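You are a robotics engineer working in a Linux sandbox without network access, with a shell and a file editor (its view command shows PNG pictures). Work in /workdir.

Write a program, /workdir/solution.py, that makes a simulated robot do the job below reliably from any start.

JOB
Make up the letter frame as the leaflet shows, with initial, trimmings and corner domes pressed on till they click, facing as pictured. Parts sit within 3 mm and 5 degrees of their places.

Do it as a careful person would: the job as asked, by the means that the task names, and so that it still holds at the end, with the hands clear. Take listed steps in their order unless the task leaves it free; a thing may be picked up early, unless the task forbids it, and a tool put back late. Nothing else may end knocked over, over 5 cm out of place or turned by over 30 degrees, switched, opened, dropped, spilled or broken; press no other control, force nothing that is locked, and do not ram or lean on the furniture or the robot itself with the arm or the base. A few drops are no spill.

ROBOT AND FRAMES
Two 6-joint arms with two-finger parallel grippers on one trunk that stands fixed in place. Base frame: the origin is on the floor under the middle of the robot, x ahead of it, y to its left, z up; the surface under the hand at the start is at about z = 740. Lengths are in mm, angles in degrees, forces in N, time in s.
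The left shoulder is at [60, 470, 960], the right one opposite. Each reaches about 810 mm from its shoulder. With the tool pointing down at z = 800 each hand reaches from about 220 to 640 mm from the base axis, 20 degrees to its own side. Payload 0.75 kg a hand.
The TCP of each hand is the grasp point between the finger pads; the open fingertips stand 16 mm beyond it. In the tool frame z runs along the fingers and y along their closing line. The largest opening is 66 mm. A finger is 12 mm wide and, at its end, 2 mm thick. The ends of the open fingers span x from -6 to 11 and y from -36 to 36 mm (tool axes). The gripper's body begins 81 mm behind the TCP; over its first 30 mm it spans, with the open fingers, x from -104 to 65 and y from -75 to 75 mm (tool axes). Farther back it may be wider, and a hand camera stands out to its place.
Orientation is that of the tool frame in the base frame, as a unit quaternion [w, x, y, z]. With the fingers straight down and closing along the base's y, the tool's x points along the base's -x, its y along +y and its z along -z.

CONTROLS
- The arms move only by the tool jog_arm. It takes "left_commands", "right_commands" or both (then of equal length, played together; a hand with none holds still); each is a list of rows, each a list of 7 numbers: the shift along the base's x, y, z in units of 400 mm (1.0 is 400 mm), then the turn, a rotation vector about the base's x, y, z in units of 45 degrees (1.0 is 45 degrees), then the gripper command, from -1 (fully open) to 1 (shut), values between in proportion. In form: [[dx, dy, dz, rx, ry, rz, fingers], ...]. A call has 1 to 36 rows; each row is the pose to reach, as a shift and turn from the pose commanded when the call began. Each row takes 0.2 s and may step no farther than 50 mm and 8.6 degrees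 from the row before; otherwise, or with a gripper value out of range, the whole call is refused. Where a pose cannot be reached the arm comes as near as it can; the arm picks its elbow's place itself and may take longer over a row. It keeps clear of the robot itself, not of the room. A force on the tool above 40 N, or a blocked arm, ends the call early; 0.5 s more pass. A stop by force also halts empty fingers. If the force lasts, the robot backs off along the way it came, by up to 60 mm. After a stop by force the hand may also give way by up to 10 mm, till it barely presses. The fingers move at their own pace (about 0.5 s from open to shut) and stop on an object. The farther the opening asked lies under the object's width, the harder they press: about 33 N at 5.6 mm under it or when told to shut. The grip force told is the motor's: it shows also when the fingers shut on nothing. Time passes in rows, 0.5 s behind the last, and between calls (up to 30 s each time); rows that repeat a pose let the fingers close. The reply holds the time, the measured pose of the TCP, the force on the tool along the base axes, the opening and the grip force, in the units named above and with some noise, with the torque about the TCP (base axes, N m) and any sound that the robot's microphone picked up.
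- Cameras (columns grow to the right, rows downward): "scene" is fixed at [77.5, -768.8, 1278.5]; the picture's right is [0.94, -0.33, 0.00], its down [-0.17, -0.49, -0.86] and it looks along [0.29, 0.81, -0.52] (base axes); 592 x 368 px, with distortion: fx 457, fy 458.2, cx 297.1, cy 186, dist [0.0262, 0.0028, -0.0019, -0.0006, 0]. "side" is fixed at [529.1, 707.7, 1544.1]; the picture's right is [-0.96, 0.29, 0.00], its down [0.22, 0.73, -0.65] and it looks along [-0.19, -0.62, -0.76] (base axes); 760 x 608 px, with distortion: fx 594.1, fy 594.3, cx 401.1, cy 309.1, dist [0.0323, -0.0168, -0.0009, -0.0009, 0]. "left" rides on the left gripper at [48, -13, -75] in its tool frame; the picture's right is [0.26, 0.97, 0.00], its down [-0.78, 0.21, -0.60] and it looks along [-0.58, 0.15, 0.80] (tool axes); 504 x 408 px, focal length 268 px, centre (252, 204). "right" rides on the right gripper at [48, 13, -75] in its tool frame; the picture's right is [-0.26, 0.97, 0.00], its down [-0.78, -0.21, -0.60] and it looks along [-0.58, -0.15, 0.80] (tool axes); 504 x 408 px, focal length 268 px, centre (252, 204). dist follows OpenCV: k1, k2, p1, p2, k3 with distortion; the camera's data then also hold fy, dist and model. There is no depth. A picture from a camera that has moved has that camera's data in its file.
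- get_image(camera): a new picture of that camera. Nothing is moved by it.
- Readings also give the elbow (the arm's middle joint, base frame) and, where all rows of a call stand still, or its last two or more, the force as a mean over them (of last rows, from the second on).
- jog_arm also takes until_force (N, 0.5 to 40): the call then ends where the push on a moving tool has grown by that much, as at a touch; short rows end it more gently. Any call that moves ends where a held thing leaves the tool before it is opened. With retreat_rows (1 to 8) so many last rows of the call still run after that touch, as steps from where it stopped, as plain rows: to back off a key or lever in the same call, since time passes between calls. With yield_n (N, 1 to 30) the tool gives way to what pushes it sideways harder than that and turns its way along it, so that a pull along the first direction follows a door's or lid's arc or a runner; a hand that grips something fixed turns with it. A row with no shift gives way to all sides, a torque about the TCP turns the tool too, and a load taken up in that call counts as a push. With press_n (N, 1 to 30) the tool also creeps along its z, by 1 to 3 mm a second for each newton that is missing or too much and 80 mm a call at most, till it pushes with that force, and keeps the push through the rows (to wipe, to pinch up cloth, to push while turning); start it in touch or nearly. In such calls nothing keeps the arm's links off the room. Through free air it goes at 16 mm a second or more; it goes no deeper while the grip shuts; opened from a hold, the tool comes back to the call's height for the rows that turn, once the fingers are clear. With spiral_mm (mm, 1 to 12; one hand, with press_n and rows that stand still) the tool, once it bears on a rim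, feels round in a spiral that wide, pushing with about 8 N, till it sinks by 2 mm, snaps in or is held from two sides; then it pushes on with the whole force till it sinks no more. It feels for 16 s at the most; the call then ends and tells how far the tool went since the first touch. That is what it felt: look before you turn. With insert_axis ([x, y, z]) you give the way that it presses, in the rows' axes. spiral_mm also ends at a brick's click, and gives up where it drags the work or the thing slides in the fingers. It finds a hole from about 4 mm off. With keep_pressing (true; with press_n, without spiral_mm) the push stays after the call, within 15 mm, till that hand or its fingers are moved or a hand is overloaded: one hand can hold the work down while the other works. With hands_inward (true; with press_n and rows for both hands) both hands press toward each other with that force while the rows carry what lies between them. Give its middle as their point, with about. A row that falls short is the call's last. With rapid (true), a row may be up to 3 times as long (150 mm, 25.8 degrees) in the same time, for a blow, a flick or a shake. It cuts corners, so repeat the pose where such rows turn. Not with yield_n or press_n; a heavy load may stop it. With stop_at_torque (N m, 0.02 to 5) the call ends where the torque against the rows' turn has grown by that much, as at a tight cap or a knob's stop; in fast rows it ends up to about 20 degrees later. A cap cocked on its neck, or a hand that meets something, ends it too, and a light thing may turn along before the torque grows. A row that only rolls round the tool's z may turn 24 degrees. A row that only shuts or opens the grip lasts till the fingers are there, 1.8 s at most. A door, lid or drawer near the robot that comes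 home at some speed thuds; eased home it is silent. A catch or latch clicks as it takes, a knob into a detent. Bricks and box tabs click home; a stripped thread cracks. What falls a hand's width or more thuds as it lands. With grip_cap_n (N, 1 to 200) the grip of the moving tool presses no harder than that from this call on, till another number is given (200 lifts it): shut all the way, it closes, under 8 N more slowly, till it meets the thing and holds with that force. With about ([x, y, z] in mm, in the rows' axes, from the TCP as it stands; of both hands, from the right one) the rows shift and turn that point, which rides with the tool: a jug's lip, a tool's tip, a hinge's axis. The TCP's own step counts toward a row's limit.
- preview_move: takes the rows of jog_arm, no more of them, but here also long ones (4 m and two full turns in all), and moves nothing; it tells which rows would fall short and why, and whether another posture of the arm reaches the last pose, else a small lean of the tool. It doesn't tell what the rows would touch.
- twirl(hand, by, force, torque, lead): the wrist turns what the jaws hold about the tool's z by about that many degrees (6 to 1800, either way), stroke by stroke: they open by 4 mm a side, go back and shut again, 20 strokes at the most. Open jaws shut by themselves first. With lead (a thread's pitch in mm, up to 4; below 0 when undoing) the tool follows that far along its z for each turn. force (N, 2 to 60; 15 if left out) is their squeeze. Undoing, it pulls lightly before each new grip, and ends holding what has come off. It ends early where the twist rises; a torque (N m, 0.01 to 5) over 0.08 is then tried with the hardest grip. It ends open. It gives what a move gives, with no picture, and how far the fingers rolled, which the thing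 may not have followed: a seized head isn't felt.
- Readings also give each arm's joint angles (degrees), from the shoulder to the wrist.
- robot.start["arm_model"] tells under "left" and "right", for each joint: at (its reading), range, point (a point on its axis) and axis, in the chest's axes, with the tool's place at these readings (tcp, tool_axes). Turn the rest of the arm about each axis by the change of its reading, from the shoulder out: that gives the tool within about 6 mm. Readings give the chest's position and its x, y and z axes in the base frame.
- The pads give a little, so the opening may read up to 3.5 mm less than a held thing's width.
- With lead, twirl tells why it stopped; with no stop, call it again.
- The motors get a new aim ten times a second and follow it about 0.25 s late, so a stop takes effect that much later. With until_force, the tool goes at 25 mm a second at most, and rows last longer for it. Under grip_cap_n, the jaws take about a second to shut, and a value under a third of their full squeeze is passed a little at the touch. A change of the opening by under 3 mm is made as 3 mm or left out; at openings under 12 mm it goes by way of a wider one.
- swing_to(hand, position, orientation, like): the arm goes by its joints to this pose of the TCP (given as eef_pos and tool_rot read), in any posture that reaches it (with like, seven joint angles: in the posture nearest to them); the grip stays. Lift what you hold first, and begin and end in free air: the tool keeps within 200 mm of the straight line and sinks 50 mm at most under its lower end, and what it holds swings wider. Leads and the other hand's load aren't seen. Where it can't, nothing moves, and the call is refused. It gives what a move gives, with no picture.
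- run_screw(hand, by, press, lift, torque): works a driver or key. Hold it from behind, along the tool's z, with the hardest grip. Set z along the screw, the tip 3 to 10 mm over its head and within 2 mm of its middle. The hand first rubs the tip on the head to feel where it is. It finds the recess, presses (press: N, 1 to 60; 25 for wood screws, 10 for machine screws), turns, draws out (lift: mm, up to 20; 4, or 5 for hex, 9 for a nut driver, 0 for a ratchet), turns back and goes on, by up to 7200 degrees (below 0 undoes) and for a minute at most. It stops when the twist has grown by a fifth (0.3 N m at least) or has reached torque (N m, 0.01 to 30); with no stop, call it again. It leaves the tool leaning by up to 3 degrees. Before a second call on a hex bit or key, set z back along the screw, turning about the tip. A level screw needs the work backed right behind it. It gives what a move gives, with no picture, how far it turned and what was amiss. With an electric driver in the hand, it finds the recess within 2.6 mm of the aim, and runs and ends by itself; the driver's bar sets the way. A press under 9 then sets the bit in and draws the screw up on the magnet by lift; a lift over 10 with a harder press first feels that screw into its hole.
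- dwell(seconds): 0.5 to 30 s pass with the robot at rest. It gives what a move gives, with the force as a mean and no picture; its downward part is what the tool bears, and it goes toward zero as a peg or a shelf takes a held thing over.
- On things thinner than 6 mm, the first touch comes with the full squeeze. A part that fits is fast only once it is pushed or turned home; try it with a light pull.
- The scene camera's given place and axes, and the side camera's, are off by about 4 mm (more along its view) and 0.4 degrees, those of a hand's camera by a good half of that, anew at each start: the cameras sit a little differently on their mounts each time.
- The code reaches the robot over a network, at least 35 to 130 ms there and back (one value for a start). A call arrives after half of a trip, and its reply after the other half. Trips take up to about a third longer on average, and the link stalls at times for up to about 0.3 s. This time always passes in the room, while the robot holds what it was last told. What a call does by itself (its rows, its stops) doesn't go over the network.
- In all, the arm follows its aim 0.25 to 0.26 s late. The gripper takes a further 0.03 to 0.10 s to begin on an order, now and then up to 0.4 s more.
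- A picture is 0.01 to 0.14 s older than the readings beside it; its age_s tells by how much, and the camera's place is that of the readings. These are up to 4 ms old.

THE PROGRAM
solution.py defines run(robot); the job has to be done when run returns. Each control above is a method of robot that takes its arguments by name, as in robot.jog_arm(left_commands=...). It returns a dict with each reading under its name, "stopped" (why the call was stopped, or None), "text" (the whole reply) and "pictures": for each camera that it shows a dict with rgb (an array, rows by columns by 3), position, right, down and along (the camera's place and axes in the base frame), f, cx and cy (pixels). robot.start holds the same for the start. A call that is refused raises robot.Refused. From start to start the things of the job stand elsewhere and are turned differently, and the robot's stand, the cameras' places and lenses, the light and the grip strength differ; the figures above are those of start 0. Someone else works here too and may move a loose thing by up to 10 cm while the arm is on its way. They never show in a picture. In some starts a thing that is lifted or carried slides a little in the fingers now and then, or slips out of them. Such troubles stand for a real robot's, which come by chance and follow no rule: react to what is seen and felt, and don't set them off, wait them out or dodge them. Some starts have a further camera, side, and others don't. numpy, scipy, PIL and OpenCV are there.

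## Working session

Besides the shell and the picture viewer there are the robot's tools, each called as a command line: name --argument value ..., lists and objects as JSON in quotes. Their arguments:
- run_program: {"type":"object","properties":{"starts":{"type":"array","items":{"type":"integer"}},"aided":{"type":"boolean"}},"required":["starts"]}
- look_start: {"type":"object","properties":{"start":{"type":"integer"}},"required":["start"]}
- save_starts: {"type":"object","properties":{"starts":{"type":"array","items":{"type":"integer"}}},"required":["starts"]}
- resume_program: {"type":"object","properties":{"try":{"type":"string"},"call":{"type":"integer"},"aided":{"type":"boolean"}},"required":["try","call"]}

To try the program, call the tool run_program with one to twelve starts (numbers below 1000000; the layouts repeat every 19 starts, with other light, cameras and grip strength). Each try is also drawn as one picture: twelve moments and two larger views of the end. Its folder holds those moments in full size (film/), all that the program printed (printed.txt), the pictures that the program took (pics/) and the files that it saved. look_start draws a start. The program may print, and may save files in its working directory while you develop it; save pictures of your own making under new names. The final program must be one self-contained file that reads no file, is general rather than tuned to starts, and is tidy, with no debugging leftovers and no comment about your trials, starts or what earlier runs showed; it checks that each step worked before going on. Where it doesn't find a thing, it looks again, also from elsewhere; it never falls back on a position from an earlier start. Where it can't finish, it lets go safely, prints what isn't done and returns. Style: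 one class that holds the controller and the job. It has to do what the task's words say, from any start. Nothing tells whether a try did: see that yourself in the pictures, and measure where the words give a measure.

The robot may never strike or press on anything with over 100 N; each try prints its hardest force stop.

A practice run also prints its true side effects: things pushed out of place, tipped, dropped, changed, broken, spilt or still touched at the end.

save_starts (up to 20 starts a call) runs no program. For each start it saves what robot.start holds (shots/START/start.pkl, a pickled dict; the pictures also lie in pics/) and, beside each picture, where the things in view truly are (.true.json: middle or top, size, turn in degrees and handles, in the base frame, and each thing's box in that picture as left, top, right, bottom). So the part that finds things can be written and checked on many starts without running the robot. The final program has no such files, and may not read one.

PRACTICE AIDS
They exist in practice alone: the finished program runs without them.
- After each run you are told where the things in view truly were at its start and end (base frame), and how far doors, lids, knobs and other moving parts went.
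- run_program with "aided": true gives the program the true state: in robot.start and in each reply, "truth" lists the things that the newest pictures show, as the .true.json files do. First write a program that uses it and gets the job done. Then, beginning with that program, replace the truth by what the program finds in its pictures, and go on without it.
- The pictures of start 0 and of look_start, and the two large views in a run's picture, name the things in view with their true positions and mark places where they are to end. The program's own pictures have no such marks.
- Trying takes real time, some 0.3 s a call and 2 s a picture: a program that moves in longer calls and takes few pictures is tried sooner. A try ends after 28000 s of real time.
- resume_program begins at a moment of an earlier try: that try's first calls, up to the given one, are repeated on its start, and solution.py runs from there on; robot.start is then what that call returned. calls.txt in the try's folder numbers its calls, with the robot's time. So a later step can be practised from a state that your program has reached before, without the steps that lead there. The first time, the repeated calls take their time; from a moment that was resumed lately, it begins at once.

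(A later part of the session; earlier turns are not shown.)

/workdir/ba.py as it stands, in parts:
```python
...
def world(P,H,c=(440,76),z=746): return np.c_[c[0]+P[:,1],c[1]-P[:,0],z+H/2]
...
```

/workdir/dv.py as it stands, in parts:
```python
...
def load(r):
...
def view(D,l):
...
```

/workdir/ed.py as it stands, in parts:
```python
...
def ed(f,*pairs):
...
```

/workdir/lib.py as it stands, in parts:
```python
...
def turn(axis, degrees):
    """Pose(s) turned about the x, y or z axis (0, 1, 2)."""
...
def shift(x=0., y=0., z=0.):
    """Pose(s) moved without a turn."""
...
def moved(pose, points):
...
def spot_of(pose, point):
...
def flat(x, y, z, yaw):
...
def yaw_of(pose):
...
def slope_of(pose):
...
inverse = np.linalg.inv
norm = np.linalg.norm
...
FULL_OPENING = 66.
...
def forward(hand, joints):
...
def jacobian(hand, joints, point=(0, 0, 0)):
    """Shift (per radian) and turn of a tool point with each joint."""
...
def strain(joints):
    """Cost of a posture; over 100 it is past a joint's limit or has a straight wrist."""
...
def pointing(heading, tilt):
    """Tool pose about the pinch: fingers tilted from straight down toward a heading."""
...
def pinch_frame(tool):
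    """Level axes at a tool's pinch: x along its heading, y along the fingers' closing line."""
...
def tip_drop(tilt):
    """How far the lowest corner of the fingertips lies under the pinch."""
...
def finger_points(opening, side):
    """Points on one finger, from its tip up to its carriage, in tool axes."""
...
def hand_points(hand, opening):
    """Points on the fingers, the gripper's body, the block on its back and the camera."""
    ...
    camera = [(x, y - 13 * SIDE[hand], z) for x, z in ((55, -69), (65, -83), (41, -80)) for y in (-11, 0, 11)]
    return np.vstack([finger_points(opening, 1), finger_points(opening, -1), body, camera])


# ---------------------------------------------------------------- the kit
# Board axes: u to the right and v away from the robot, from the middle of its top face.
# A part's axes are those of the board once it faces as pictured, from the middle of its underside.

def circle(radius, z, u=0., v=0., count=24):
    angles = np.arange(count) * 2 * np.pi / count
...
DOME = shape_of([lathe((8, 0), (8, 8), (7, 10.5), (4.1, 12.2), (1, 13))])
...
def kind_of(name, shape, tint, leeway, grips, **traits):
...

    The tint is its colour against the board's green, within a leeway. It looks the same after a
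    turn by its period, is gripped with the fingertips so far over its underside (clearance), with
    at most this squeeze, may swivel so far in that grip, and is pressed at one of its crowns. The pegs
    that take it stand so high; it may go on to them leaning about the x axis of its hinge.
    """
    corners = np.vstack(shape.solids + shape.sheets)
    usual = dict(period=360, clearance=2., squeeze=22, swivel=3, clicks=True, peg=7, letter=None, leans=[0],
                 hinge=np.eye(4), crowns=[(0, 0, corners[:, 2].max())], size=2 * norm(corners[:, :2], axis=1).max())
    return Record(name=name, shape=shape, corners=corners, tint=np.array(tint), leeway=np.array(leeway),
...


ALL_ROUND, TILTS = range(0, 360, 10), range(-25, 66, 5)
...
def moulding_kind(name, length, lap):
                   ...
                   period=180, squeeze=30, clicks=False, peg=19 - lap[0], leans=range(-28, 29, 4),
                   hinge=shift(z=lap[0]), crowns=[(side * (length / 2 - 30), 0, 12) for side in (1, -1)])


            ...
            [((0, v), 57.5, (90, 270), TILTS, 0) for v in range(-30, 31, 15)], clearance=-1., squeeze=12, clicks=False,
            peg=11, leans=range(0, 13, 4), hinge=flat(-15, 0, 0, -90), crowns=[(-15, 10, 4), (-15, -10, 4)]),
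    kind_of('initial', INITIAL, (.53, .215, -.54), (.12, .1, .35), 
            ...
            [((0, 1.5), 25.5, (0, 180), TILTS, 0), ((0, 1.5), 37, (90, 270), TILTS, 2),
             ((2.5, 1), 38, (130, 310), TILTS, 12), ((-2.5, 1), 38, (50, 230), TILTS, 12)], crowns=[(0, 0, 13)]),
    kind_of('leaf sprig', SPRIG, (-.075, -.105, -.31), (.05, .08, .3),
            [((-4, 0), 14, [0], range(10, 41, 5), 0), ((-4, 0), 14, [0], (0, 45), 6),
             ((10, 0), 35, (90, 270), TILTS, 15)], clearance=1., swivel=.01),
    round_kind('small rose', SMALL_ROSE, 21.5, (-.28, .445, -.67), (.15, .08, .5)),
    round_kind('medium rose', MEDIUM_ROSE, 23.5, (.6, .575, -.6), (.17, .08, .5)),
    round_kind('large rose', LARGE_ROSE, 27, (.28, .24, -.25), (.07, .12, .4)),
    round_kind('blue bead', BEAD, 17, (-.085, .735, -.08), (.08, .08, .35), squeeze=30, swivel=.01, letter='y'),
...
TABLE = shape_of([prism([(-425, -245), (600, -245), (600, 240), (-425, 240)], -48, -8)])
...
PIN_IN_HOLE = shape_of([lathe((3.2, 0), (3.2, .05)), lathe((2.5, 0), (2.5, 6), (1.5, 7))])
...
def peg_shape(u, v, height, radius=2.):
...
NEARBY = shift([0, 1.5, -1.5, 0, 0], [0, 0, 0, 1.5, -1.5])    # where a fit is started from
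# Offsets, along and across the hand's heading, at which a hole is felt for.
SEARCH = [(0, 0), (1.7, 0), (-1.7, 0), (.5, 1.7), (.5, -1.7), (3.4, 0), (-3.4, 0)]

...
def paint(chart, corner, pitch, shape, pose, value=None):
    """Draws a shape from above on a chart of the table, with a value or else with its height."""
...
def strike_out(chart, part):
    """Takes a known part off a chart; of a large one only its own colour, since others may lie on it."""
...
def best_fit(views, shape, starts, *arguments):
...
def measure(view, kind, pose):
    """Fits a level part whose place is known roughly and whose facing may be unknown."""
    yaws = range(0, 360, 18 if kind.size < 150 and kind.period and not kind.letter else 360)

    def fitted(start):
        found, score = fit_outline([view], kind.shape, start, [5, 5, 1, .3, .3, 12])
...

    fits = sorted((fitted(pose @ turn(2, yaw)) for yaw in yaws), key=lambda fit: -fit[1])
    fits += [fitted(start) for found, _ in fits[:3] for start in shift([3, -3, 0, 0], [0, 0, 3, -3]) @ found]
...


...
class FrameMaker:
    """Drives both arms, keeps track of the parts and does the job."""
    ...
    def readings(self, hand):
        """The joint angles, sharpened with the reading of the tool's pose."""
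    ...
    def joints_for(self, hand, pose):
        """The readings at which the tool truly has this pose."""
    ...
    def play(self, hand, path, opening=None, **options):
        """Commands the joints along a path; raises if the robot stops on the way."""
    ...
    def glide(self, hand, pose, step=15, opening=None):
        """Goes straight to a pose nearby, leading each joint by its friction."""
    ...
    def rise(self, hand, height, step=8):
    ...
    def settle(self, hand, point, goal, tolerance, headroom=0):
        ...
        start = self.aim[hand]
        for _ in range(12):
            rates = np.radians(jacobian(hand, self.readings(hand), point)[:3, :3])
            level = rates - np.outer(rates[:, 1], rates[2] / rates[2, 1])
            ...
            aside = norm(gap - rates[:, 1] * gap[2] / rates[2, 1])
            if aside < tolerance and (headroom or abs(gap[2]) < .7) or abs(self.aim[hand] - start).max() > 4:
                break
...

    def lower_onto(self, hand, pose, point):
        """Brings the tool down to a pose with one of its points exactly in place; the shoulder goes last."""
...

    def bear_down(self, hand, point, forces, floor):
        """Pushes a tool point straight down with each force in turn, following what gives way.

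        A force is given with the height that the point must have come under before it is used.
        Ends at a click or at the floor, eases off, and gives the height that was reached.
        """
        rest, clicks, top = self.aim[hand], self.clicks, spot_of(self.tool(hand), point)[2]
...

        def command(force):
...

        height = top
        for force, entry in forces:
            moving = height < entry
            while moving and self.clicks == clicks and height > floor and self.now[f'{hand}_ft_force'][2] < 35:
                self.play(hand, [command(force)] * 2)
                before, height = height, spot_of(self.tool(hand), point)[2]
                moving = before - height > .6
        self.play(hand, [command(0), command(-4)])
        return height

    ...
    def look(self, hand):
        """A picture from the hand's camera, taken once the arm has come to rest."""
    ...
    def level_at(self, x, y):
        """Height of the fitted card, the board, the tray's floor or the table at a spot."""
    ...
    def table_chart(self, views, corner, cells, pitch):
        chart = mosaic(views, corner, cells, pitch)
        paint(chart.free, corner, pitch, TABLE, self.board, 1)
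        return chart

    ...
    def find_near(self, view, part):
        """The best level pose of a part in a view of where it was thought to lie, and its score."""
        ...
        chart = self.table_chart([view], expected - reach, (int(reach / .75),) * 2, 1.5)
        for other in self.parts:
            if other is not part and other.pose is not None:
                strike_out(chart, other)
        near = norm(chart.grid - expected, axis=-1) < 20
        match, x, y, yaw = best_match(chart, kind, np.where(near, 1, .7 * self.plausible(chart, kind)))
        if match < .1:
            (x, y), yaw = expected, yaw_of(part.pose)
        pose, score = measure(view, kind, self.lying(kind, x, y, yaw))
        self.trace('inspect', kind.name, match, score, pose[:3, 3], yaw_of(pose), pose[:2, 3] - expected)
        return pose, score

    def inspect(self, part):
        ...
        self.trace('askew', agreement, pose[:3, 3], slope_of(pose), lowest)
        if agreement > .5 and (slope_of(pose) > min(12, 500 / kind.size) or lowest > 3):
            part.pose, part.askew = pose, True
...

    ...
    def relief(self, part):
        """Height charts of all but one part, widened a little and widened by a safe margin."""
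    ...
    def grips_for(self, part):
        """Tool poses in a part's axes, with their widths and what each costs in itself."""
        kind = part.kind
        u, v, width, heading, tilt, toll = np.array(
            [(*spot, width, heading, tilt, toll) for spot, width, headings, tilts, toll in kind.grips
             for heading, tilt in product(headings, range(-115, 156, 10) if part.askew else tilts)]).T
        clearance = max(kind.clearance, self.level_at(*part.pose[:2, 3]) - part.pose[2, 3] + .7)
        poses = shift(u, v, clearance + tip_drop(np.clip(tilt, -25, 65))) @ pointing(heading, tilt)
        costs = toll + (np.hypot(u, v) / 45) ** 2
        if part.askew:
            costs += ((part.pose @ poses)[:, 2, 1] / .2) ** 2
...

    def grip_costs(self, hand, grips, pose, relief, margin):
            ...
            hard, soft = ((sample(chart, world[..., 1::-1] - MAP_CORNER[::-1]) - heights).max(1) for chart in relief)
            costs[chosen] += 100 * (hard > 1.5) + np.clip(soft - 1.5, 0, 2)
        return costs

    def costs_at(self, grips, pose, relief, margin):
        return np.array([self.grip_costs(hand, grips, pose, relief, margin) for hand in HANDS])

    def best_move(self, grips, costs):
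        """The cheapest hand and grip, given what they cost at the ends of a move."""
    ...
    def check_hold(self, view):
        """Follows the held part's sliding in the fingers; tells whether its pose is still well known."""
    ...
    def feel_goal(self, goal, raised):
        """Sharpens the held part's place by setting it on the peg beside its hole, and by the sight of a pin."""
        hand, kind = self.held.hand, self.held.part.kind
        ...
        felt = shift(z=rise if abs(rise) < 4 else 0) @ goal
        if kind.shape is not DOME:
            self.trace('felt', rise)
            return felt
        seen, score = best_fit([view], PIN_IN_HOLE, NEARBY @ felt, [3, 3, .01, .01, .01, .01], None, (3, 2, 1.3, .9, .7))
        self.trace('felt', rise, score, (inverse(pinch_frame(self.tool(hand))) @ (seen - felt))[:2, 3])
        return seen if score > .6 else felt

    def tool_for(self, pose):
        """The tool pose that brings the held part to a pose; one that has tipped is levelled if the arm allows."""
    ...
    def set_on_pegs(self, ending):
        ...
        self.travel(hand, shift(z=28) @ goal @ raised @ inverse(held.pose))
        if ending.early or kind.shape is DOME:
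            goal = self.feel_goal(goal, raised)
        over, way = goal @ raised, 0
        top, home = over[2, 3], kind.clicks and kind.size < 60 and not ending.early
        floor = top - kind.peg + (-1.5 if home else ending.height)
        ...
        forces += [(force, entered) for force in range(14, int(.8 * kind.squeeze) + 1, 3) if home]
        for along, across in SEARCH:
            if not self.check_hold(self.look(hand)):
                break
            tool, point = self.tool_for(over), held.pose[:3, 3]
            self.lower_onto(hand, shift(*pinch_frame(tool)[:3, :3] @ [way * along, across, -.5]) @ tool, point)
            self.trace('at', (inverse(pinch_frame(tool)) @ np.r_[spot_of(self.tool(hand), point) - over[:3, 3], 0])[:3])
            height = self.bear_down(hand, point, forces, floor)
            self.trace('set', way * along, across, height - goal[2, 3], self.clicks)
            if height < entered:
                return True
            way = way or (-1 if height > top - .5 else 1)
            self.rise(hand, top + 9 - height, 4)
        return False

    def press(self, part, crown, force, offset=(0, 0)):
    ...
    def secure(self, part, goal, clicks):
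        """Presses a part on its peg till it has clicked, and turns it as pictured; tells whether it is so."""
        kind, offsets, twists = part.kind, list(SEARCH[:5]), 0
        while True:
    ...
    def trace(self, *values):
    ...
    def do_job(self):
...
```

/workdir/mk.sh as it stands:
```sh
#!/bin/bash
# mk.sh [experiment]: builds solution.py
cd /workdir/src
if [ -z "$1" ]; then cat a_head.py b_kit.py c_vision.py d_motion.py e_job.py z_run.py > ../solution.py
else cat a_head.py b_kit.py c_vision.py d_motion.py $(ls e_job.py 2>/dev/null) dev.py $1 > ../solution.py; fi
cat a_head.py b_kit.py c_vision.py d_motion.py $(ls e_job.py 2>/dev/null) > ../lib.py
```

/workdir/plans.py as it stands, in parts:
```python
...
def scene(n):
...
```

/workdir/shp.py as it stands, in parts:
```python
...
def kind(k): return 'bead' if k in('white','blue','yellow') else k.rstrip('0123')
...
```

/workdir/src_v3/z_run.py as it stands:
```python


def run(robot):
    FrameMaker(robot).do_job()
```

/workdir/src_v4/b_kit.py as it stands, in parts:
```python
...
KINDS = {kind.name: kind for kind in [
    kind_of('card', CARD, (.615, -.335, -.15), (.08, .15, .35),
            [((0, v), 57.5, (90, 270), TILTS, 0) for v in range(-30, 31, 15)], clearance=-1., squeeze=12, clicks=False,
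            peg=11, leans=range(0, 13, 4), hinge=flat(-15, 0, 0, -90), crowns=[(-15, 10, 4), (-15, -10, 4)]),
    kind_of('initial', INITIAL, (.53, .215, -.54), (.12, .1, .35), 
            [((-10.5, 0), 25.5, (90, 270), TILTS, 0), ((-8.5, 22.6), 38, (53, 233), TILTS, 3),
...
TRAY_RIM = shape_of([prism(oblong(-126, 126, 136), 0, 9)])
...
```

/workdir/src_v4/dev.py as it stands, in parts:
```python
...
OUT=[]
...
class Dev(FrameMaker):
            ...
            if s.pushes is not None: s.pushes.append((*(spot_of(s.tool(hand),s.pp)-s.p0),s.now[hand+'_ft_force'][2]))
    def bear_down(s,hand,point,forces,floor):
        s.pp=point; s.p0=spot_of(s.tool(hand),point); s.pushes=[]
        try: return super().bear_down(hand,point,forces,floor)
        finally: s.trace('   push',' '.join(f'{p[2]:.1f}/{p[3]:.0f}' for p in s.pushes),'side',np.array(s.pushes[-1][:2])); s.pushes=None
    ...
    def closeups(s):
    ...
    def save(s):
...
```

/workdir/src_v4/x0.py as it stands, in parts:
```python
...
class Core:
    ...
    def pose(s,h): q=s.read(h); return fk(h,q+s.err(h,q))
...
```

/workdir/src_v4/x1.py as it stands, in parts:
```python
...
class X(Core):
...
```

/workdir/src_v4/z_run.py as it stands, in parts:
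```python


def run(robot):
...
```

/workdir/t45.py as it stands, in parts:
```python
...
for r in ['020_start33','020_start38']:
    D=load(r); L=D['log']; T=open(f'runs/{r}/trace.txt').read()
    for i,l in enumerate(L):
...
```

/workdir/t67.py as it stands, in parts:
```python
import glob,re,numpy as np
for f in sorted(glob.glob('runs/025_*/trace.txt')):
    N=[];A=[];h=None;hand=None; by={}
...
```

```bash
cd /workdir; cp -r src src_v5; cat ed.py plans.py t68.py | head -90
```

```text
import sys
def ed(f,*pairs):
    s=open('/workdir/src/'+f).read()
    for a,b in zip(pairs[::2],pairs[1::2]):
        assert s.count(a)==1,(f,s.count(a),a)
        s=s.replace(a,b)
    open('/workdir/src/'+f,'w').write(s)
from inst import *
import json
B={0:(437,70),1:(490,73),2:(532,66),3:(442,70),4:(547,64),5:(541,-74),6:(439,53),7:(493,80),8:(491,22),9:(488,68),10:(484,69),11:(589,17),12:(440,-30),13:(441,-19),14:(541,14),15:(543,17),16:(537,-22),17:(495,123),18:(593,76)}
NAME=dict(large='large rose',small='small rose',medium='medium rose',dome='corner dome',sprig='leaf sprig',fly='butterfly',white='white bead',blue='blue bead',yellow='yellow bead')
ERR=dict(zip([12,11,5,9,2,0,2,14,0,12,14,16,0],pickle.load(open('errs.pkl','rb'))))
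import glob
for d in sorted(glob.glob('runs/02[2-9]_*')):
    try: L=pickle.load(open(d+'/log.pkl','rb'))
    except Exception: continue
    k=int(d.split('start')[1])%19; B[k]=tuple(L['board'][:2,3]); ERR[k]=L['errors']
def scene(n):
    T={}
    for f in glob.glob(f'shots/{n}/pics/*.true.json'):
        j=json.load(open(f)); j=j if isinstance(j,list) else j.get('things') or list(j.values())[0]
        for t in j: T[(t['name'],*t['centre'])]=t
    M=[t for t in T.values() if t['name']=='corner dome']; c=np.mean([t['centre'] for t in M],0); tray=flat(c[0],c[1],744,M[0]['yaw'])@inverse(flat(332.5,-254,744,-97))
    b=FrameMaker.__new__(FrameMaker); b.board=flat(*B[n],748,-90); b.riser=None; b.active=None; b.parts=[]; b.errors=ERR.get(n,{h:np.zeros(30) for h in HANDS})
    def add(name,pose): b.parts.append(Record(kind=KINDS[name],pose=pose,done=False,regrips=0,suspect=False,askew=False,bad_grips=[]))
    for k,(x,y,a) in REF.items(): add(NAME[k.rstrip('0123')],tray@flat(x,y,744,dict(white=300,blue=30,yellow=40).get(k,a)-97))
    for t in T.values():
        nm={'mount card':'card','dotted initial':'initial'}.get(t['name'],t['name'])
        if nm in('card','initial','long moulding','short moulding'): add(nm,flat(*t['centre'][:2],t['foot_top_z'][0],t['yaw']))
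    b.tray=tray@flat(377,-259.5,744,-97); b.right_limit=moved(b.tray,TRAY_RIM.solids[0])[:,1].min()-10
    return b
if __name__=='__main__':
  for n in map(int,sys.argv[1:]) if sys.argv[1:] else range(19):
    b=scene(n); o=f'{n:2d} '; t=time.time()
    for name,*pl in STEPS:
        place=flat(*pl); L=[p for p in b.parts if p.kind.name==name and not p.done]
        if not L: o+=' ?'+name; continue
        part=min(L,key=lambda p:norm((p.pose-b.board@place)[:2,3])); o+=' '+''.join(w[0] for w in name.split())+':'
        if name=='card': b.riser=part.pose
        for i in range(3):
            m=b.plan(part,place); tl=180-slope_of(m.grip); o+=f"{m.hand[0].upper()}{'-' if m.grip[2,0]>1e-3 else ''}{tl:.0f}"+('>' if m.rest is not None else (f'l{slope_of(m.ending.lean):.0f}' if slope_of(m.ending.lean)>1 else '')+'e'*m.ending.early)
            if m.rest is None or m.cost>100: o+=f'({m.cost:.0f})' if m.cost>7 else ''; break
            part.pose=m.rest; part.regrips+=1
        part.done=True; part.pose=b.board@place
    print(o,f'{time.time()-t:.0f}s',flush=True)
from dv import *
ims=[]
for r,n,name,true in (('025_start53',1100,'long moulding',(334.4,-6.8,45.7)),('025_start53',1287,'short moulding',(334.4,-6.8,165.7)),('025_start43',1535,'short moulding',(619,299,161.5))):
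    D=load(r); l=[l for l in D['log'] if l['n']==n][0]; v=view(D,l); k=KINDS[name]; P=flat(true[0],true[1],740,true[2])
    im=draw(v,k.shape,P,340,1.1); reach=150; ch=mosaic([v],P[:2,3]-reach,(200,200),1.5); like=np.minimum(1.4*likeness(ch.tints,k),1)
    ims.append(np.vstack([im,cv2.resize(np.uint8(255*like)[...,None].repeat(3,-1),(374,374))]))
    print([round(fit_outline([v],k.shape,P@shift(x=d),[5,5,1,.3,.3,12])[1],2) for d in (-40,-20,-10,0,10,20,40)])
cv2.imwrite('v.png',np.hstack(ims))
```

```bash
cd /workdir; cat > p1.py <<'EOF'
from ed import ed
ed('a_head.py','''    return np.vstack([finger_points(opening, 1), finger_points(opening, -1), body, camera])
''','''    return np.vstack([finger_points(opening, 1), finger_points(opening, -1), body, camera])


def stand_gap(hand, joints):
    """How far the hand, going by its readings, stays off the robot's stand."""
    x, _, z = np.moveaxis(moved(forward(hand, joints), hand_points(hand, FULL_OPENING)) - [170, 0, 830], -1, 0)
    return np.where((x > 0) & (z > 0), np.hypot(x, z), np.maximum(x, z)).min(-1)
''')
ed('b_kit.py','''    The tint is its colour against the board's green, within a leeway. It looks the same after a
    turn by its period, is gripped with the fingertips so far over its underside (clearance), with
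    at most this squeeze, may swivel so far in that grip, and is pressed at one of its crowns. The pegs
    that take it stand so high; it may go on to them leaning about the x axis of its hinge.
''','''    The tint is its colour against the board's green, within a leeway. It looks the same after a
    turn by its period and is widest at the height of its girth. It is gripped with the fingertips so
    far over its underside (clearance), at one of its rolls and with at most this squeeze, may swivel
    so far in that grip, and is pressed at one of its crowns. The pegs that take it stand so high; it
    may go on to them leaning about the x axis of its hinge. Holes are given where there are two.
''',
'''crowns=[(0, 0, corners[:, 2].max())], size=2 * norm(corners[:, :2], axis=1).max())''',
'''crowns=[(0, 0, corners[:, 2].max())], size=2 * norm(corners[:, :2], axis=1).max(),
                 girth=0, rolls=[0], holes=[])''',
'''crowns=[(side * (length / 2 - 30), 0, 12) for side in (1, -1)])''',
'''crowns=[(side * (length / 2 - 30), 0, 12) for side in (1, -1)],
                   holes=[(side * (length / 2 - 11), 0, lap[0]) for side in (1, -1)])''',
'''crowns=[(-15, 10, 4), (-15, -10, 4)]),''','''crowns=[(-15, 10, 4), (-15, -10, 4)],
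            rolls=range(-8, 9, 4), holes=[(-15, 22, 0), (-15, -22, 0)]),''',
'''((-2.5, 1), 38, (50, 230), TILTS, 12)], crowns=[(0, 0, 13)]),''','''((-2.5, 1), 38, (50, 230), TILTS, 12)],
            crowns=[(0, 0, 13)], girth=11),''',
'''((-4, 0), 14, [0], (0, 45), 6),
             ((10, 0), 35, (90, 270), TILTS, 15)], clearance=1., swivel=.01),''','''((-4, 0), 14, [0], (0, 45, 50), 6),
             ((20, 0), 33, (0, 180), TILTS, 15)], clearance=1., swivel=.01),''',
'''(-.28, .445, -.67), (.15, .08, .5)),''','''(-.28, .445, -.67), (.15, .08, .5), girth=11),''',
'''(.6, .575, -.6), (.17, .08, .5)),''','''(.6, .575, -.6), (.17, .08, .5), girth=11),''',
'''(.28, .24, -.25), (.07, .12, .4)),''','''(.28, .24, -.25), (.07, .12, .4), girth=11),''',
'''# Offsets, along and across the hand's heading, at which a hole is felt for.
SEARCH = [(0, 0), (1.7, 0), (-1.7, 0), (.5, 1.7), (.5, -1.7), (3.4, 0), (-3.4, 0)]''',
'''PRESS_OFFSETS = [(0, 0), (1.7, 0), (-1.7, 0), (.5, 1.7), (.5, -1.7)]    # along and across the hand's heading


def likeliest_entry(misses):
    """The offset at which to try a peg next, given where the part bore on it and whether it began to sink there."""
    offsets = np.array(list(product(np.arange(-5, 5.1, .5), repeat=2)))
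    odds = (1 + (norm(offsets, axis=1) / 2.8) ** 2) ** -3
    for spot, caught in misses:
        distance = norm(offsets - spot, axis=1)
        near = np.exp(-(distance / 2.1) ** 4)
        odds *= (1 - .8 * np.exp(-(distance / 1.2) ** 4)) * (.15 + (near if caught else 1 - near))
    return offsets[np.argmax(np.exp(-norm(offsets[:, None] - offsets, axis=-1) ** 2) @ odds)]
''')
ed('c_vision.py','''    yaws = range(0, 360, 18 if kind.size < 150 and kind.period and not kind.letter else 360)

''','''    yaws = np.arange(0, 360, 18 if kind.period and not kind.letter else 360)
    starts = pose @ (turn(2, yaws) if kind.size < 150 else shift(np.arange(-50, 51, 10)))

''','''sorted((fitted(pose @ turn(2, yaw)) for yaw in yaws), key''','''sorted(map(fitted, starts), key''')
ed('d_motion.py','''        for _ in range(12):
            rates = np.radians''','''        for tries in range(16):
            rates = np.radians''',
'''            if aside < tolerance and (headroom or abs(gap[2]) < .7) or abs(self.aim[hand] - start).max() > 4:''',
'''            slack = 1 + tries / 8
            there = aside < slack * tolerance and (headroom or abs(gap[2]) < slack * .7)
            if there or abs(self.aim[hand] - start).max() > 4:''',
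'''    def bear_down(self, hand, point, forces, floor):''','''    def bear_down(self, hand, point, forces, floor, pivots=()):''',
'''        Ends at a click or at the floor, eases off, and gives the height that was reached.
''','''        If it sticks half-way, the tool sways about each pivot in turn, for a second hole to find its
        peg. Ends at a click or at the floor, eases off, and gives the height that was reached.
''',
'''        height = top
        for force, entry in forces:
            moving = height < entry
            while moving and self.clicks == clicks and height > floor and self.now[f'{hand}_ft_force'][2] < 35:
                self.play(hand, [command(force)] * 2)
                before, height = height, spot_of(self.tool(hand), point)[2]
                moving = before - height > .6
''','''        def push(force):
            nonlocal height
            moving = True
            while moving and self.clicks == clicks and height > floor and self.now[f'{hand}_ft_force'][2] < 35:
                self.play(hand, [command(force)] * 2)
                before, height = height, spot_of(self.tool(hand), point)[2]
                moving = before - height > .6

        height = top
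        for force, entry in forces:
            if height < entry:
                push(force)
        for pivot, angle in product(pivots, (2, -2, 3.5, -3.5)):
            if floor + 2.5 < height < top - 3.5:
                spin = np.linalg.solve(jacobian(hand, self.readings(hand), pivot), [0, 0, 0, 0, 0, 1])
                self.play(hand, command(6) + np.outer(angle * np.sin(np.linspace(0, np.pi, 14)), spin))
                push(6)
                self.trace('swayed', angle, height - floor)
''')
ed('e_job.py','''        paint(chart.free, corner, pitch, TABLE, self.board, 1)
        return chart''','''        paint(chart.free, corner, pitch, TABLE, self.board, 1)
        return chart''',
'''        for other in self.parts:
            if other is not part and other.pose is not None:
                strike_out(chart, other)
        near = norm(chart.grid - expected, axis=-1) < 20
''','''        near = norm(chart.grid - expected, axis=-1) < 20
        for other in self.parts:
            if other is not part and other.pose is not None:
                strike_out(chart, other)
        if kind.size > 150:
            paint(chart.free, chart.corner, chart.pitch, kind.shape, part.pose, 1)
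''',
'''        if agreement > .5 and (slope_of(pose) > min(12, 500 / kind.size) or lowest > 3):''',
'''        upright = best_fit(views, kind.shape, NEARBY @ part.pose, [3, 3, 1.5, 1, 1, 6])[1]
        self.trace('upright', upright)
        if agreement > max(.5, upright + .04) and (slope_of(pose) > min(12, 500 / kind.size) or lowest > 3):''',
'''        u, v, width, heading, tilt, toll = np.array(
            [(*spot, width, heading, tilt, toll) for spot, width, headings, tilts, toll in kind.grips
             for heading, tilt in product(headings, range(-115, 156, 10) if part.askew else tilts)]).T
        clearance = max(kind.clearance, self.level_at(*part.pose[:2, 3]) - part.pose[2, 3] + .7)
        poses = shift(u, v, clearance + tip_drop(np.clip(tilt, -25, 65))) @ pointing(heading, tilt)
        costs = toll + (np.hypot(u, v) / 45) ** 2
''','''        u, v, width, toll, heading, tilt, roll = np.array(
            [(*spot, width, toll, *angles) for spot, width, headings, tilts, toll in kind.grips
             for angles in product(headings, range(-115, 156, 10) if part.askew else tilts, kind.rolls)]).T
        usual = np.clip(tilt, -25, 65)
        clearance = max(kind.clearance, self.level_at(*part.pose[:2, 3]) - part.pose[2, 3] + .7)
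        height = clearance + tip_drop(usual) - width / 2 * np.sin(np.radians(abs(roll)))
        ahead = np.maximum(kind.girth - height, 0) * np.tan(np.radians(usual))
        poses = flat(u, v, height, heading) @ shift(ahead) @ turn(0, roll) @ pointing(0, tilt)
        costs = toll + (np.hypot(u, v) / 45) ** 2 + abs(roll) * .8
''',
'''            costs[chosen] += 100 * (hard > 1.5) + np.clip(soft - 1.5, 0, 2)
''','''            costs[chosen] += 100 * (hard > 1.5) + np.clip(soft - 1.5, 0, 2)
            near_stand = (world[..., 0].min(1) < 215) & (hard <= 1.5)
            if near_stand.any():
                drop = world[near_stand, :, 2].min(1) - self.level_at(*pose[:2, 3]) + 2
                gap = stand_gap(hand, self.joints_for(hand, shift(z=-drop) @ tools[chosen][near_stand]))
                costs[np.flatnonzero(chosen)[near_stand]] += np.maximum(16 - gap, 0) * 1.5 + 60 * (gap < 4)
''',
'''by setting it on the peg beside its hole, and by the sight of a pin."""''','''by setting it on the peg beside its hole, and by the sight of that peg."""''',
'''        if kind.shape is not DOME:
            self.trace('felt', rise)
            return felt
        seen, score = best_fit([view], PIN_IN_HOLE, NEARBY @ felt, [3, 3, .01, .01, .01, .01], None, (3, 2, 1.3, .9, .7))
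''','''        if kind.size > 60:
            self.trace('felt', rise)
            return felt
        peg = PIN_IN_HOLE if kind.shape is DOME else peg_shape(0, 0, kind.peg)
        seen, score = best_fit([view], peg, NEARBY @ felt, [3, 3, .01, .01, .01, .01], None, (3, 2, 1.3, .9, .7))
''',
'''        return seen if score > .6 else felt''','''        return seen if score > .58 and norm((seen - felt)[:2, 3]) < 4 else felt''',
'''        if ending.early or kind.shape is DOME:
            goal = self.feel_goal(goal, raised)
        over, way = goal @ raised, 0
''','''        if ending.early or kind.size < 60:
            goal = self.feel_goal(goal, raised)
        over, misses = goal @ raised, []
''',
'''        for along, across in SEARCH:
            if not self.check_hold(self.look(hand)):
                break
            tool, point = self.tool_for(over), held.pose[:3, 3]
            self.lower_onto(hand, shift(*pinch_frame(tool)[:3, :3] @ [way * along, across, -.5]) @ tool, point)
            self.trace('at', (inverse(pinch_frame(tool)) @ np.r_[spot_of(self.tool(hand), point) - over[:3, 3], 0])[:3])
            height = self.bear_down(hand, point, forces, floor)
            self.trace('set', way * along, across, height - goal[2, 3], self.clicks)
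            if height < entered:
                return True
            way = way or (-1 if height > top - .5 else 1)
            self.rise(hand, top + 9 - height, 4)
        return False
''','''        while len(misses) < 9 and self.check_hold(self.look(hand)):
            tool, point = self.tool_for(over), held.pose[:3, 3]
            self.lower_onto(hand, shift(*likeliest_entry(misses), -.5) @ tool, point)
            self.trace('at', (inverse(pinch_frame(tool)) @ np.r_[spot_of(self.tool(hand), point) - over[:3, 3], 0])[:3])
            holes = sorted((spot_of(held.pose, hole) for hole in kind.holes), key=norm)
            height = self.bear_down(hand, point, forces, floor, [] if ending.toll else holes)
            self.trace('set', *pinch_frame(tool)[:2, :2].T @ likeliest_entry(misses), height - goal[2, 3], self.clicks)
            if height < entered:
                return True
            spot = (spot_of(self.tool(hand), point) - over[:3, 3])[:2]
            misses.append((spot, height < top - (.9 if kind.size < 60 else 2.5)))
            if height < top - 2.5:
                self.check_hold(self.look(hand))
                self.glide(hand, shift(*spot) @ self.tool_for(over), 3)
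            self.rise(hand, top + 9 - spot_of(self.tool(hand), point)[2], 4)
        return False
''',
'list(SEARCH[:5])','list(PRESS_OFFSETS)')
ed('dev.py','def bear_down(s,hand,point,forces,floor):','def bear_down(s,hand,point,forces,floor,pivots=()):','super().bear_down(hand,point,forces,floor)','super().bear_down(hand,point,forces,floor,pivots)')
EOF
python3 p1.py; ./mk.sh e15.py; (python3 plans.py 6 11 18 > p1.txt &  python3 plans.py 5 3 15 > p2.txt; wait); cat p1.txt p2.txt; python3 - <<'EOF'
from lib import *
m=[]
for i in range(9):
    o=likeliest_entry(m); print(o,end=' '); m.append((o,False))
print(); m=[]
for i in range(9):
    o=likeliest_entry(m); print(o,end=' '); m.append((o,i==0))
EOF
```

```text
 6  c:R30>L-15 i:L15 yb:R30 wb:R20 bb:R15 lr:R20 sr:R20 mr:R10 sr:R0>L0 lr:R35 b:R0>L0 ls:R10>L10 lm:L-10 lm:L-5 sm:L-5 sm:L-15 cd:L40 cd:R20 cd:R40 cd:R5 4s
11  c:L0>L45l4(9) i:R45(8) yb:R40 wb:R35 bb:R30 lr:R45 sr:R45 mr:R0>R30 sr:R15>L30 lr:R0>L20 b:R25>L45(7) ls:R40>(259) lm:L35l24e(45) lm:L15 sm:L-15 sm:L5>R35 cd:R0>L40 cd:R45 cd:R10>L5 cd:R10 5s
18  c:L0>L30 i:L35 yb:R0>L15 wb:R0>L20 bb:R40 lr:R0>L50(19) sr:R0>L40 mr:R0>R35 sr:R0>L20 lr:R5>L10 b:R-5>L30 ls:R25>L40 lm:L35l16e(30) lm:L-5 sm:L-10 sm:L0>R35 cd:R0>L30 cd:R55(27) cd:R5>L10 cd:R20 8s
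 5  c:R20 i:R-25 yb:R15 wb:R10 bb:R5 lr:R15 sr:R10 mr:R0 sr:R5>R25 lr:R25 b:R35(16) ls:R10 lm:L20>R30l4(10) lm:L40 sm:L25 sm:L20>R10 cd:R0>L40 cd:R20 cd:R20 cd:R0 2s
 3  c:L0 i:L20 yb:R25 wb:R20 bb:R15 lr:R20 sr:R20 mr:R-5 sr:R0>L0 lr:R35 b:R0>L0 ls:R10>L15 lm:L-5 lm:L0 sm:L0 sm:L-25 cd:L20 cd:R20 cd:R40 cd:R-5 4s
15  c:L25 i:L35 yb:R30 wb:R25 bb:R20 lr:R35 sr:R25 mr:R10 sr:R0>L15 lr:R0>L5 b:R5>L35 ls:R20>L35 lm:L0>L35l8(12) lm:L-10 sm:L10 sm:L10>R25 cd:R0>L25 cd:R30 cd:R45 cd:R0 5s
[0. 0.] [ 0. -2.] [0. 2.] [-2.5  0. ] [2.5 0. ] [-2.  -2.5] [2.  2.5] [ 2.  -2.5] [-2.   2.5] 
[0. 0.] [-0.5  0. ] [1.5 0. ] [-0.5  1.5] [ 0. -2.] [-2.  -0.5] [1.5 2. ] [ 2.  -1.5] [-2.5  2. ] 
```

```bash
cd /workdir; cat > t72.py <<'EOF'
from plans import *
for n in (11,18):
  b=scene(n); part=[p for p in b.parts if p.kind.name=='leaf sprig'][0]
  for p in b.parts:
    if p is not part and p.kind.name not in('corner dome',) and 'mould' not in p.kind.name: p.pose=None
  print(part.pose[:3,3],yaw_of(part.pose)); g=b.grips_for(part); rel=b.relief(part)
  c=b.costs_at(g,part.pose,rel,14)[1]
  for i in np.argsort(c+g.costs)[:6]: print(yaw_of(pinch_frame(g.poses[i])).round(),(180-slope_of(g.poses[i])).round(),g.widths[i],c[i].round(1),g.costs[i].round(1),b.joints_for('right',part.pose@g.poses[i]).round())
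  for hd in (0,10,20,30,40,50):
    print(hd,[int(strain(b.joints_for('right',part.pose@shift(-4,0,7)@pointing(hd,t)))) for t in range(20,61,5)])
EOF
python3 t72.py
```

```text
[ 657.16 -212.14  744.  ] -36.849999999999994
0.0 40.0 14 133.1 1.8 [ 35.  73.  31. -40.  68.  81.]
0.0 45.0 14 130.7 8.3 [ 36.  73.  34. -46.  67.  86.]
0.0 50.0 14 133.4 8.8 [ 37.  73.  36. -52.  66.  91.]
0.0 35.0 14 143.4 1.4 [ 33.  74.  26. -33.  70.  75.]
0.0 50.0 33 157.7 18.0 [ 35.  76.  29. -51.  67.  86.]
0.0 45.0 33 160.4 17.4 [ 34.  77.  26. -45.  68.  81.]
0 [313, 318, 186, 145, 134, 132, 134, 141, 152]
10 [313, 121, 5, 2, 1, 1, 1, 1, 3]
20 [118, 1, 0, 0, 0, 0, 0, 0, 0]
30 [3, 0, 0, 0, 0, 0, 0, 0, 0]
40 [1, 0, 0, 0, 0, 0, 0, 0, 0]
50 [0, 0, 0, 0, 2, 19, 113, 3, 2]
[ 591.16 -163.64  744.  ] -36.849999999999994
0.0 25.0 14 1.4 0.7 [ 39.  66.  41. -28.  69.  88.]
0.0 30.0 14 1.2 1.0 [ 40.  65.  44. -34.  67.  93.]
0.0 20.0 14 2.0 0.5 [ 37.  67.  38. -22.  71.  84.]
0.0 35.0 14 1.2 1.4 [ 42.  65.  46. -40.  66.  97.]
0.0 40.0 14 1.4 1.8 [ 43.  66.  47. -45.  66. 102.]
0.0 15.0 14 7.2 0.3 [ 35.  68.  33. -17.  74.  80.]
0 [2, 1, 1, 1, 1, 2, 4, 12, 120]
10 [0, 0, 0, 0, 0, 0, 0, 0, 1]
20 [0, 0, 0, 0, 0, 0, 0, 0, 0]
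30 [0, 0, 0, 0, 0, 0, 0, 0, 0]
40 [0, 0, 0, 0, 0, 0, 0, 0, 0]
50 [0, 0, 0, 0, 2, 3, 1, 0, 1]
```

```bash
cd /workdir; cat > p1.py <<'EOF'
from ed import ed
ed('b_kit.py','''            [((-4, 0), 14, [0], range(10, 41, 5), 0), ((-4, 0), 14, [0], (0, 45, 50), 6),
             ((20, 0), 33, (0, 180), TILTS, 15)], clearance=1., swivel=.01),''',
'''            [(spot_of(turn(2, heading), (-4 - abs(heading) / 20, 0, 0))[:2], 14, [heading], tilts, toll + (heading / 6) ** 2)
             for heading in range(-20, 21, 5) for tilts, toll in ((range(10, 41, 5), 0), ((0, 45, 50), 6))],
            clearance=1., swivel=.01),''')
EOF
python3 p1.py; ./mk.sh e15.py; python3 plans.py 11 | cut -c1-200; cat > t73.py <<'EOF'
from dv import *
import multiprocessing as mp
def mk(D,l):
    b=FrameMaker.__new__(FrameMaker); b.board=l['board']; b.tray=l['tray']; b.riser=l['riser']; b.doubts=[]; b.right_limit=moved(b.tray,TRAY_RIM.solids[0])[:,1].min()-10
    b.parts=[Record(kind=KINDS[n],pose=p,done=d) for n,p,d in l['parts']]; return b
def job(r):
    D=load(r); L=D['log']; out=[]
    for line in open(f'runs/{r}/trace.txt'):
        w=line.replace('[',' ').replace(']',' ').split()
        if len(w)>2 and w[1]=='askew':
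            i=max(k for k,l in enumerate(L) if l['n']<=int(w[0])); ls=L[i-2:i+1]; V=[view(D,l) for l in ls]; kind=KINDS[L[i]['name']]
            xy=np.array(w[3:5],float); P=min((p for n,p,d in L[i]['parts'] if n==kind.name and not d and p is not None),key=lambda p:norm(p[:2,3]-xy))
            up=best_fit(V,kind.shape,NEARBY@P,[3,3,1.5,1,1,6])[1]
            T=[t for t in L[i]['truth'] or [] if kind.name.split()[-1] in t['name'] and norm(t['centre'][:2]-xy)<25]
            if float(w[2])>.5 and (float(w[6])>min(12,500/kind.size) or float(w[7])>3) and kind.name!='card': out.append(f"{r[9:]} {w[0]} {kind.name} agree {w[2]} slope {w[6]} low {w[7]} upright {up:.2f} true {[t['tilt'] for t in T]}")
    return out
if __name__=='__main__':
    for o in mp.Pool(4).map(job,[os.path.basename(d) for d in sorted(glob.glob('runs/025_*'))]): print(*o,sep='\n') if o else 0
    for r,n,name,true in (('025_start53',1100,'long moulding',(334.4,-6.8,45.7)),('025_start53',1287,'short moulding',(334.4,-6.8,165.7)),('025_start43',1535,'short moulding',(619,299,161.5))):
        D=load(r); l=[l for l in D['log'] if l['n']==n][0]; b=mk(D,l); p=min((p for p in b.parts if p.kind.name==name and not p.done),key=lambda p:norm(p.pose[:2,3]-true[:2])); P,s=b.find_near(view(D,l),p); print(r,P[:2,3],yaw_of(P),s,true)
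EOF
nproc; python3 t73.py
```

```text
11  c:L0>L45l4(9) i:R45(8) yb:R40 wb:R35 bb:R30 lr:R45 sr:R45 mr:R0>R30 sr:R15>L30 lr:R0>L20 b:R25>L45(7) ls:R40>L40(11) lm:L35l24e(45) lm:L15 sm:L-15 sm:L5>R35 cd:R0>L40 cd:R45 cd:R10>L5 cd:R10 5s
2
43 1676 corner dome agree 0.73 slope 178.38 low -2.77 upright 0.71 true [0]
50 367 initial agree 0.66 slope 6.20 low 2.56 upright 0.46 true [4]
50 1281 small rose agree 0.69 slope 171.98 low -0.35 upright 0.32 true [173]
50 1472 small rose agree 0.69 slope 171.35 low -0.35 upright 0.30 true [173]
50 1940 leaf sprig agree 0.65 slope 11.30 low 1.75 upright 0.55 true [12]
50 1980 leaf sprig agree 0.79 slope 36.43 low 0.94 upright 0.31 true [37]
68 1121 butterfly agree 0.56 slope 47.53 low 0.22 upright 0.31 true []
70 493 long moulding agree 0.65 slope 6.33 low -8.43 upright 0.63 true [7]
70 537 long moulding agree 0.67 slope 7.52 low -0.90 upright 0.65 true [7]
70 828 short moulding agree 0.61 slope 4.86 low 4.67 upright 0.49 true [5]
70 1099 corner dome agree 0.64 slope 95.18 low 0.16 upright 0.42 true [90]
70 1247 corner dome agree 0.62 slope 89.69 low 0.69 upright 0.48 true [90]
70 1258 corner dome agree 0.61 slope 94.37 low 0.69 upright 0.43 true [90]
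70 1345 yellow bead agree 0.60 slope 90.53 low 0.12 upright 0.24 true []
025_start53 [334.2   -6.77] 44.83525025787754 0.7049839177219449 (334.4, -6.8, 45.7)
025_start53 [334.6   -6.59] 166.02180660179005 0.7995521052978833 (334.4, -6.8, 165.7)
025_start43 [619.48 297.65] 161.50368885192404 0.7323366546734738 (619, 299, 161.5)
```

```bash
cd /workdir; cat > src/e15.py <<'EOF'
class Twist(Dev):
    twist=0; seen=()
    def set_on_pegs(s,ending):
        k=s.held.part.kind
        if s.twist and 'moulding' in k.name and not ending.toll and id(s.held.part) not in s.seen:
            s.seen+=(id(s.held.part),); h=np.array(min(k.holes,key=lambda h:norm(spot_of(s.held.pose,h)))); s.twist*=-1; s.trace('twist',s.twist)
            ending=Record(**{**vars(ending),'place':ending.place@shift(*h)@turn(2,s.twist)@shift(*-h)})
        return super().set_on_pegs(ending)
def run(robot):
    b=Twist(robot)
    try:
        card=[t['centre'] for t in robot.start.get('truth') or [] if t['name']=='mount card']; at=lambda x,y: bool(card) and norm(np.array(card[0][:2])-[x,y])<8
        b.twist=1.0*at(267,70)+1.6*at(291,-28)
        b.do_job(); b.closeups()
    except Exception as e: OUT.append(traceback.format_exc()); print('CRASH',str(e)[:100])
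    finally: b.save(); print('calls',b.robot.n,'pictures',len(b.log),'cpu',round(time.process_time()))
EOF
./mk.sh e15.py; timeout 500 python3 mock.py 1 1 .1 2>&1 | tail -5
```

```text
  File "<string>", line 1792, in fit_part
  File "<string>", line 1700, in fit_part
  File "<string>", line 1675, in advance
  File "<string>", line 1552, in set_on_pegs
TypeError: M.bear_down() takes 5 positional arguments but 6 were given
```

```bash
cd /workdir; grep -n "bear_down" mock.py; sed -i 's/def bear_down(s,hand,point,forces,floor)/def bear_down(s,hand,point,forces,floor,pivots=())/; s/super().bear_down(hand,point,forces,floor)/super().bear_down(hand,point,forces,floor,pivots)/' mock.py; timeout 550 python3 mock.py 1 1 .1 2>&1 | tail -5 | cut -c1-300
```

```text
31:    def bear_down(s,h,point,forces,floor):
  File "<string>", line 1792, in fit_part
  File "<string>", line 1700, in fit_part
  File "<string>", line 1675, in advance
  File "<string>", line 1552, in set_on_pegs
TypeError: M.bear_down() takes 5 positional arguments but 6 were given
```

```bash
cd /workdir; sed -i 's/def bear_down(s,h,point,forces,floor)/def bear_down(s,h,point,forces,floor,pivots=())/' mock.py; sed -n 28,40p mock.py | cut -c1-220; timeout 550 python3 mock.py 1 1 .1 2>&1 | tail -5 | cut -c1-300
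```

```text
    def glide(s,h,pose,*a,**k): super().glide(h,pose,*a,**k); s.q[h]=s.joints_for(h,pose)
    def grip(s,part,move,pose): s.w=move.width; return super().grip(part,move,pose)
    def set_fingers(s,h,o,**k): s.now[h+'_gripper_width']=getattr(s,'w',0)
    def bear_down(s,h,point,forces,floor,pivots=()):
        z=spot_of(s.tool(h),point)[2]; s.pp=point
        if len(forces)>3 and rng.random()<.6: s.clicks+=1
        return z if len(forces)<2 or rng.random()<P else floor
FrameMaker.play=lambda s,h,path,opening=None,**k: (np.minimum(path,JOINT_CEILING),s.aim.__setitem__(h,path[-1]))
m=M()
if len(sys.argv)>4: (sprigs(m) if sys.argv[4]=='s' else drops(m,range(20),1))
else: m.do_job(); m.closeups()
open('mock.txt','w').write('\n'.join(OUT))
x
The frame is made up.
```

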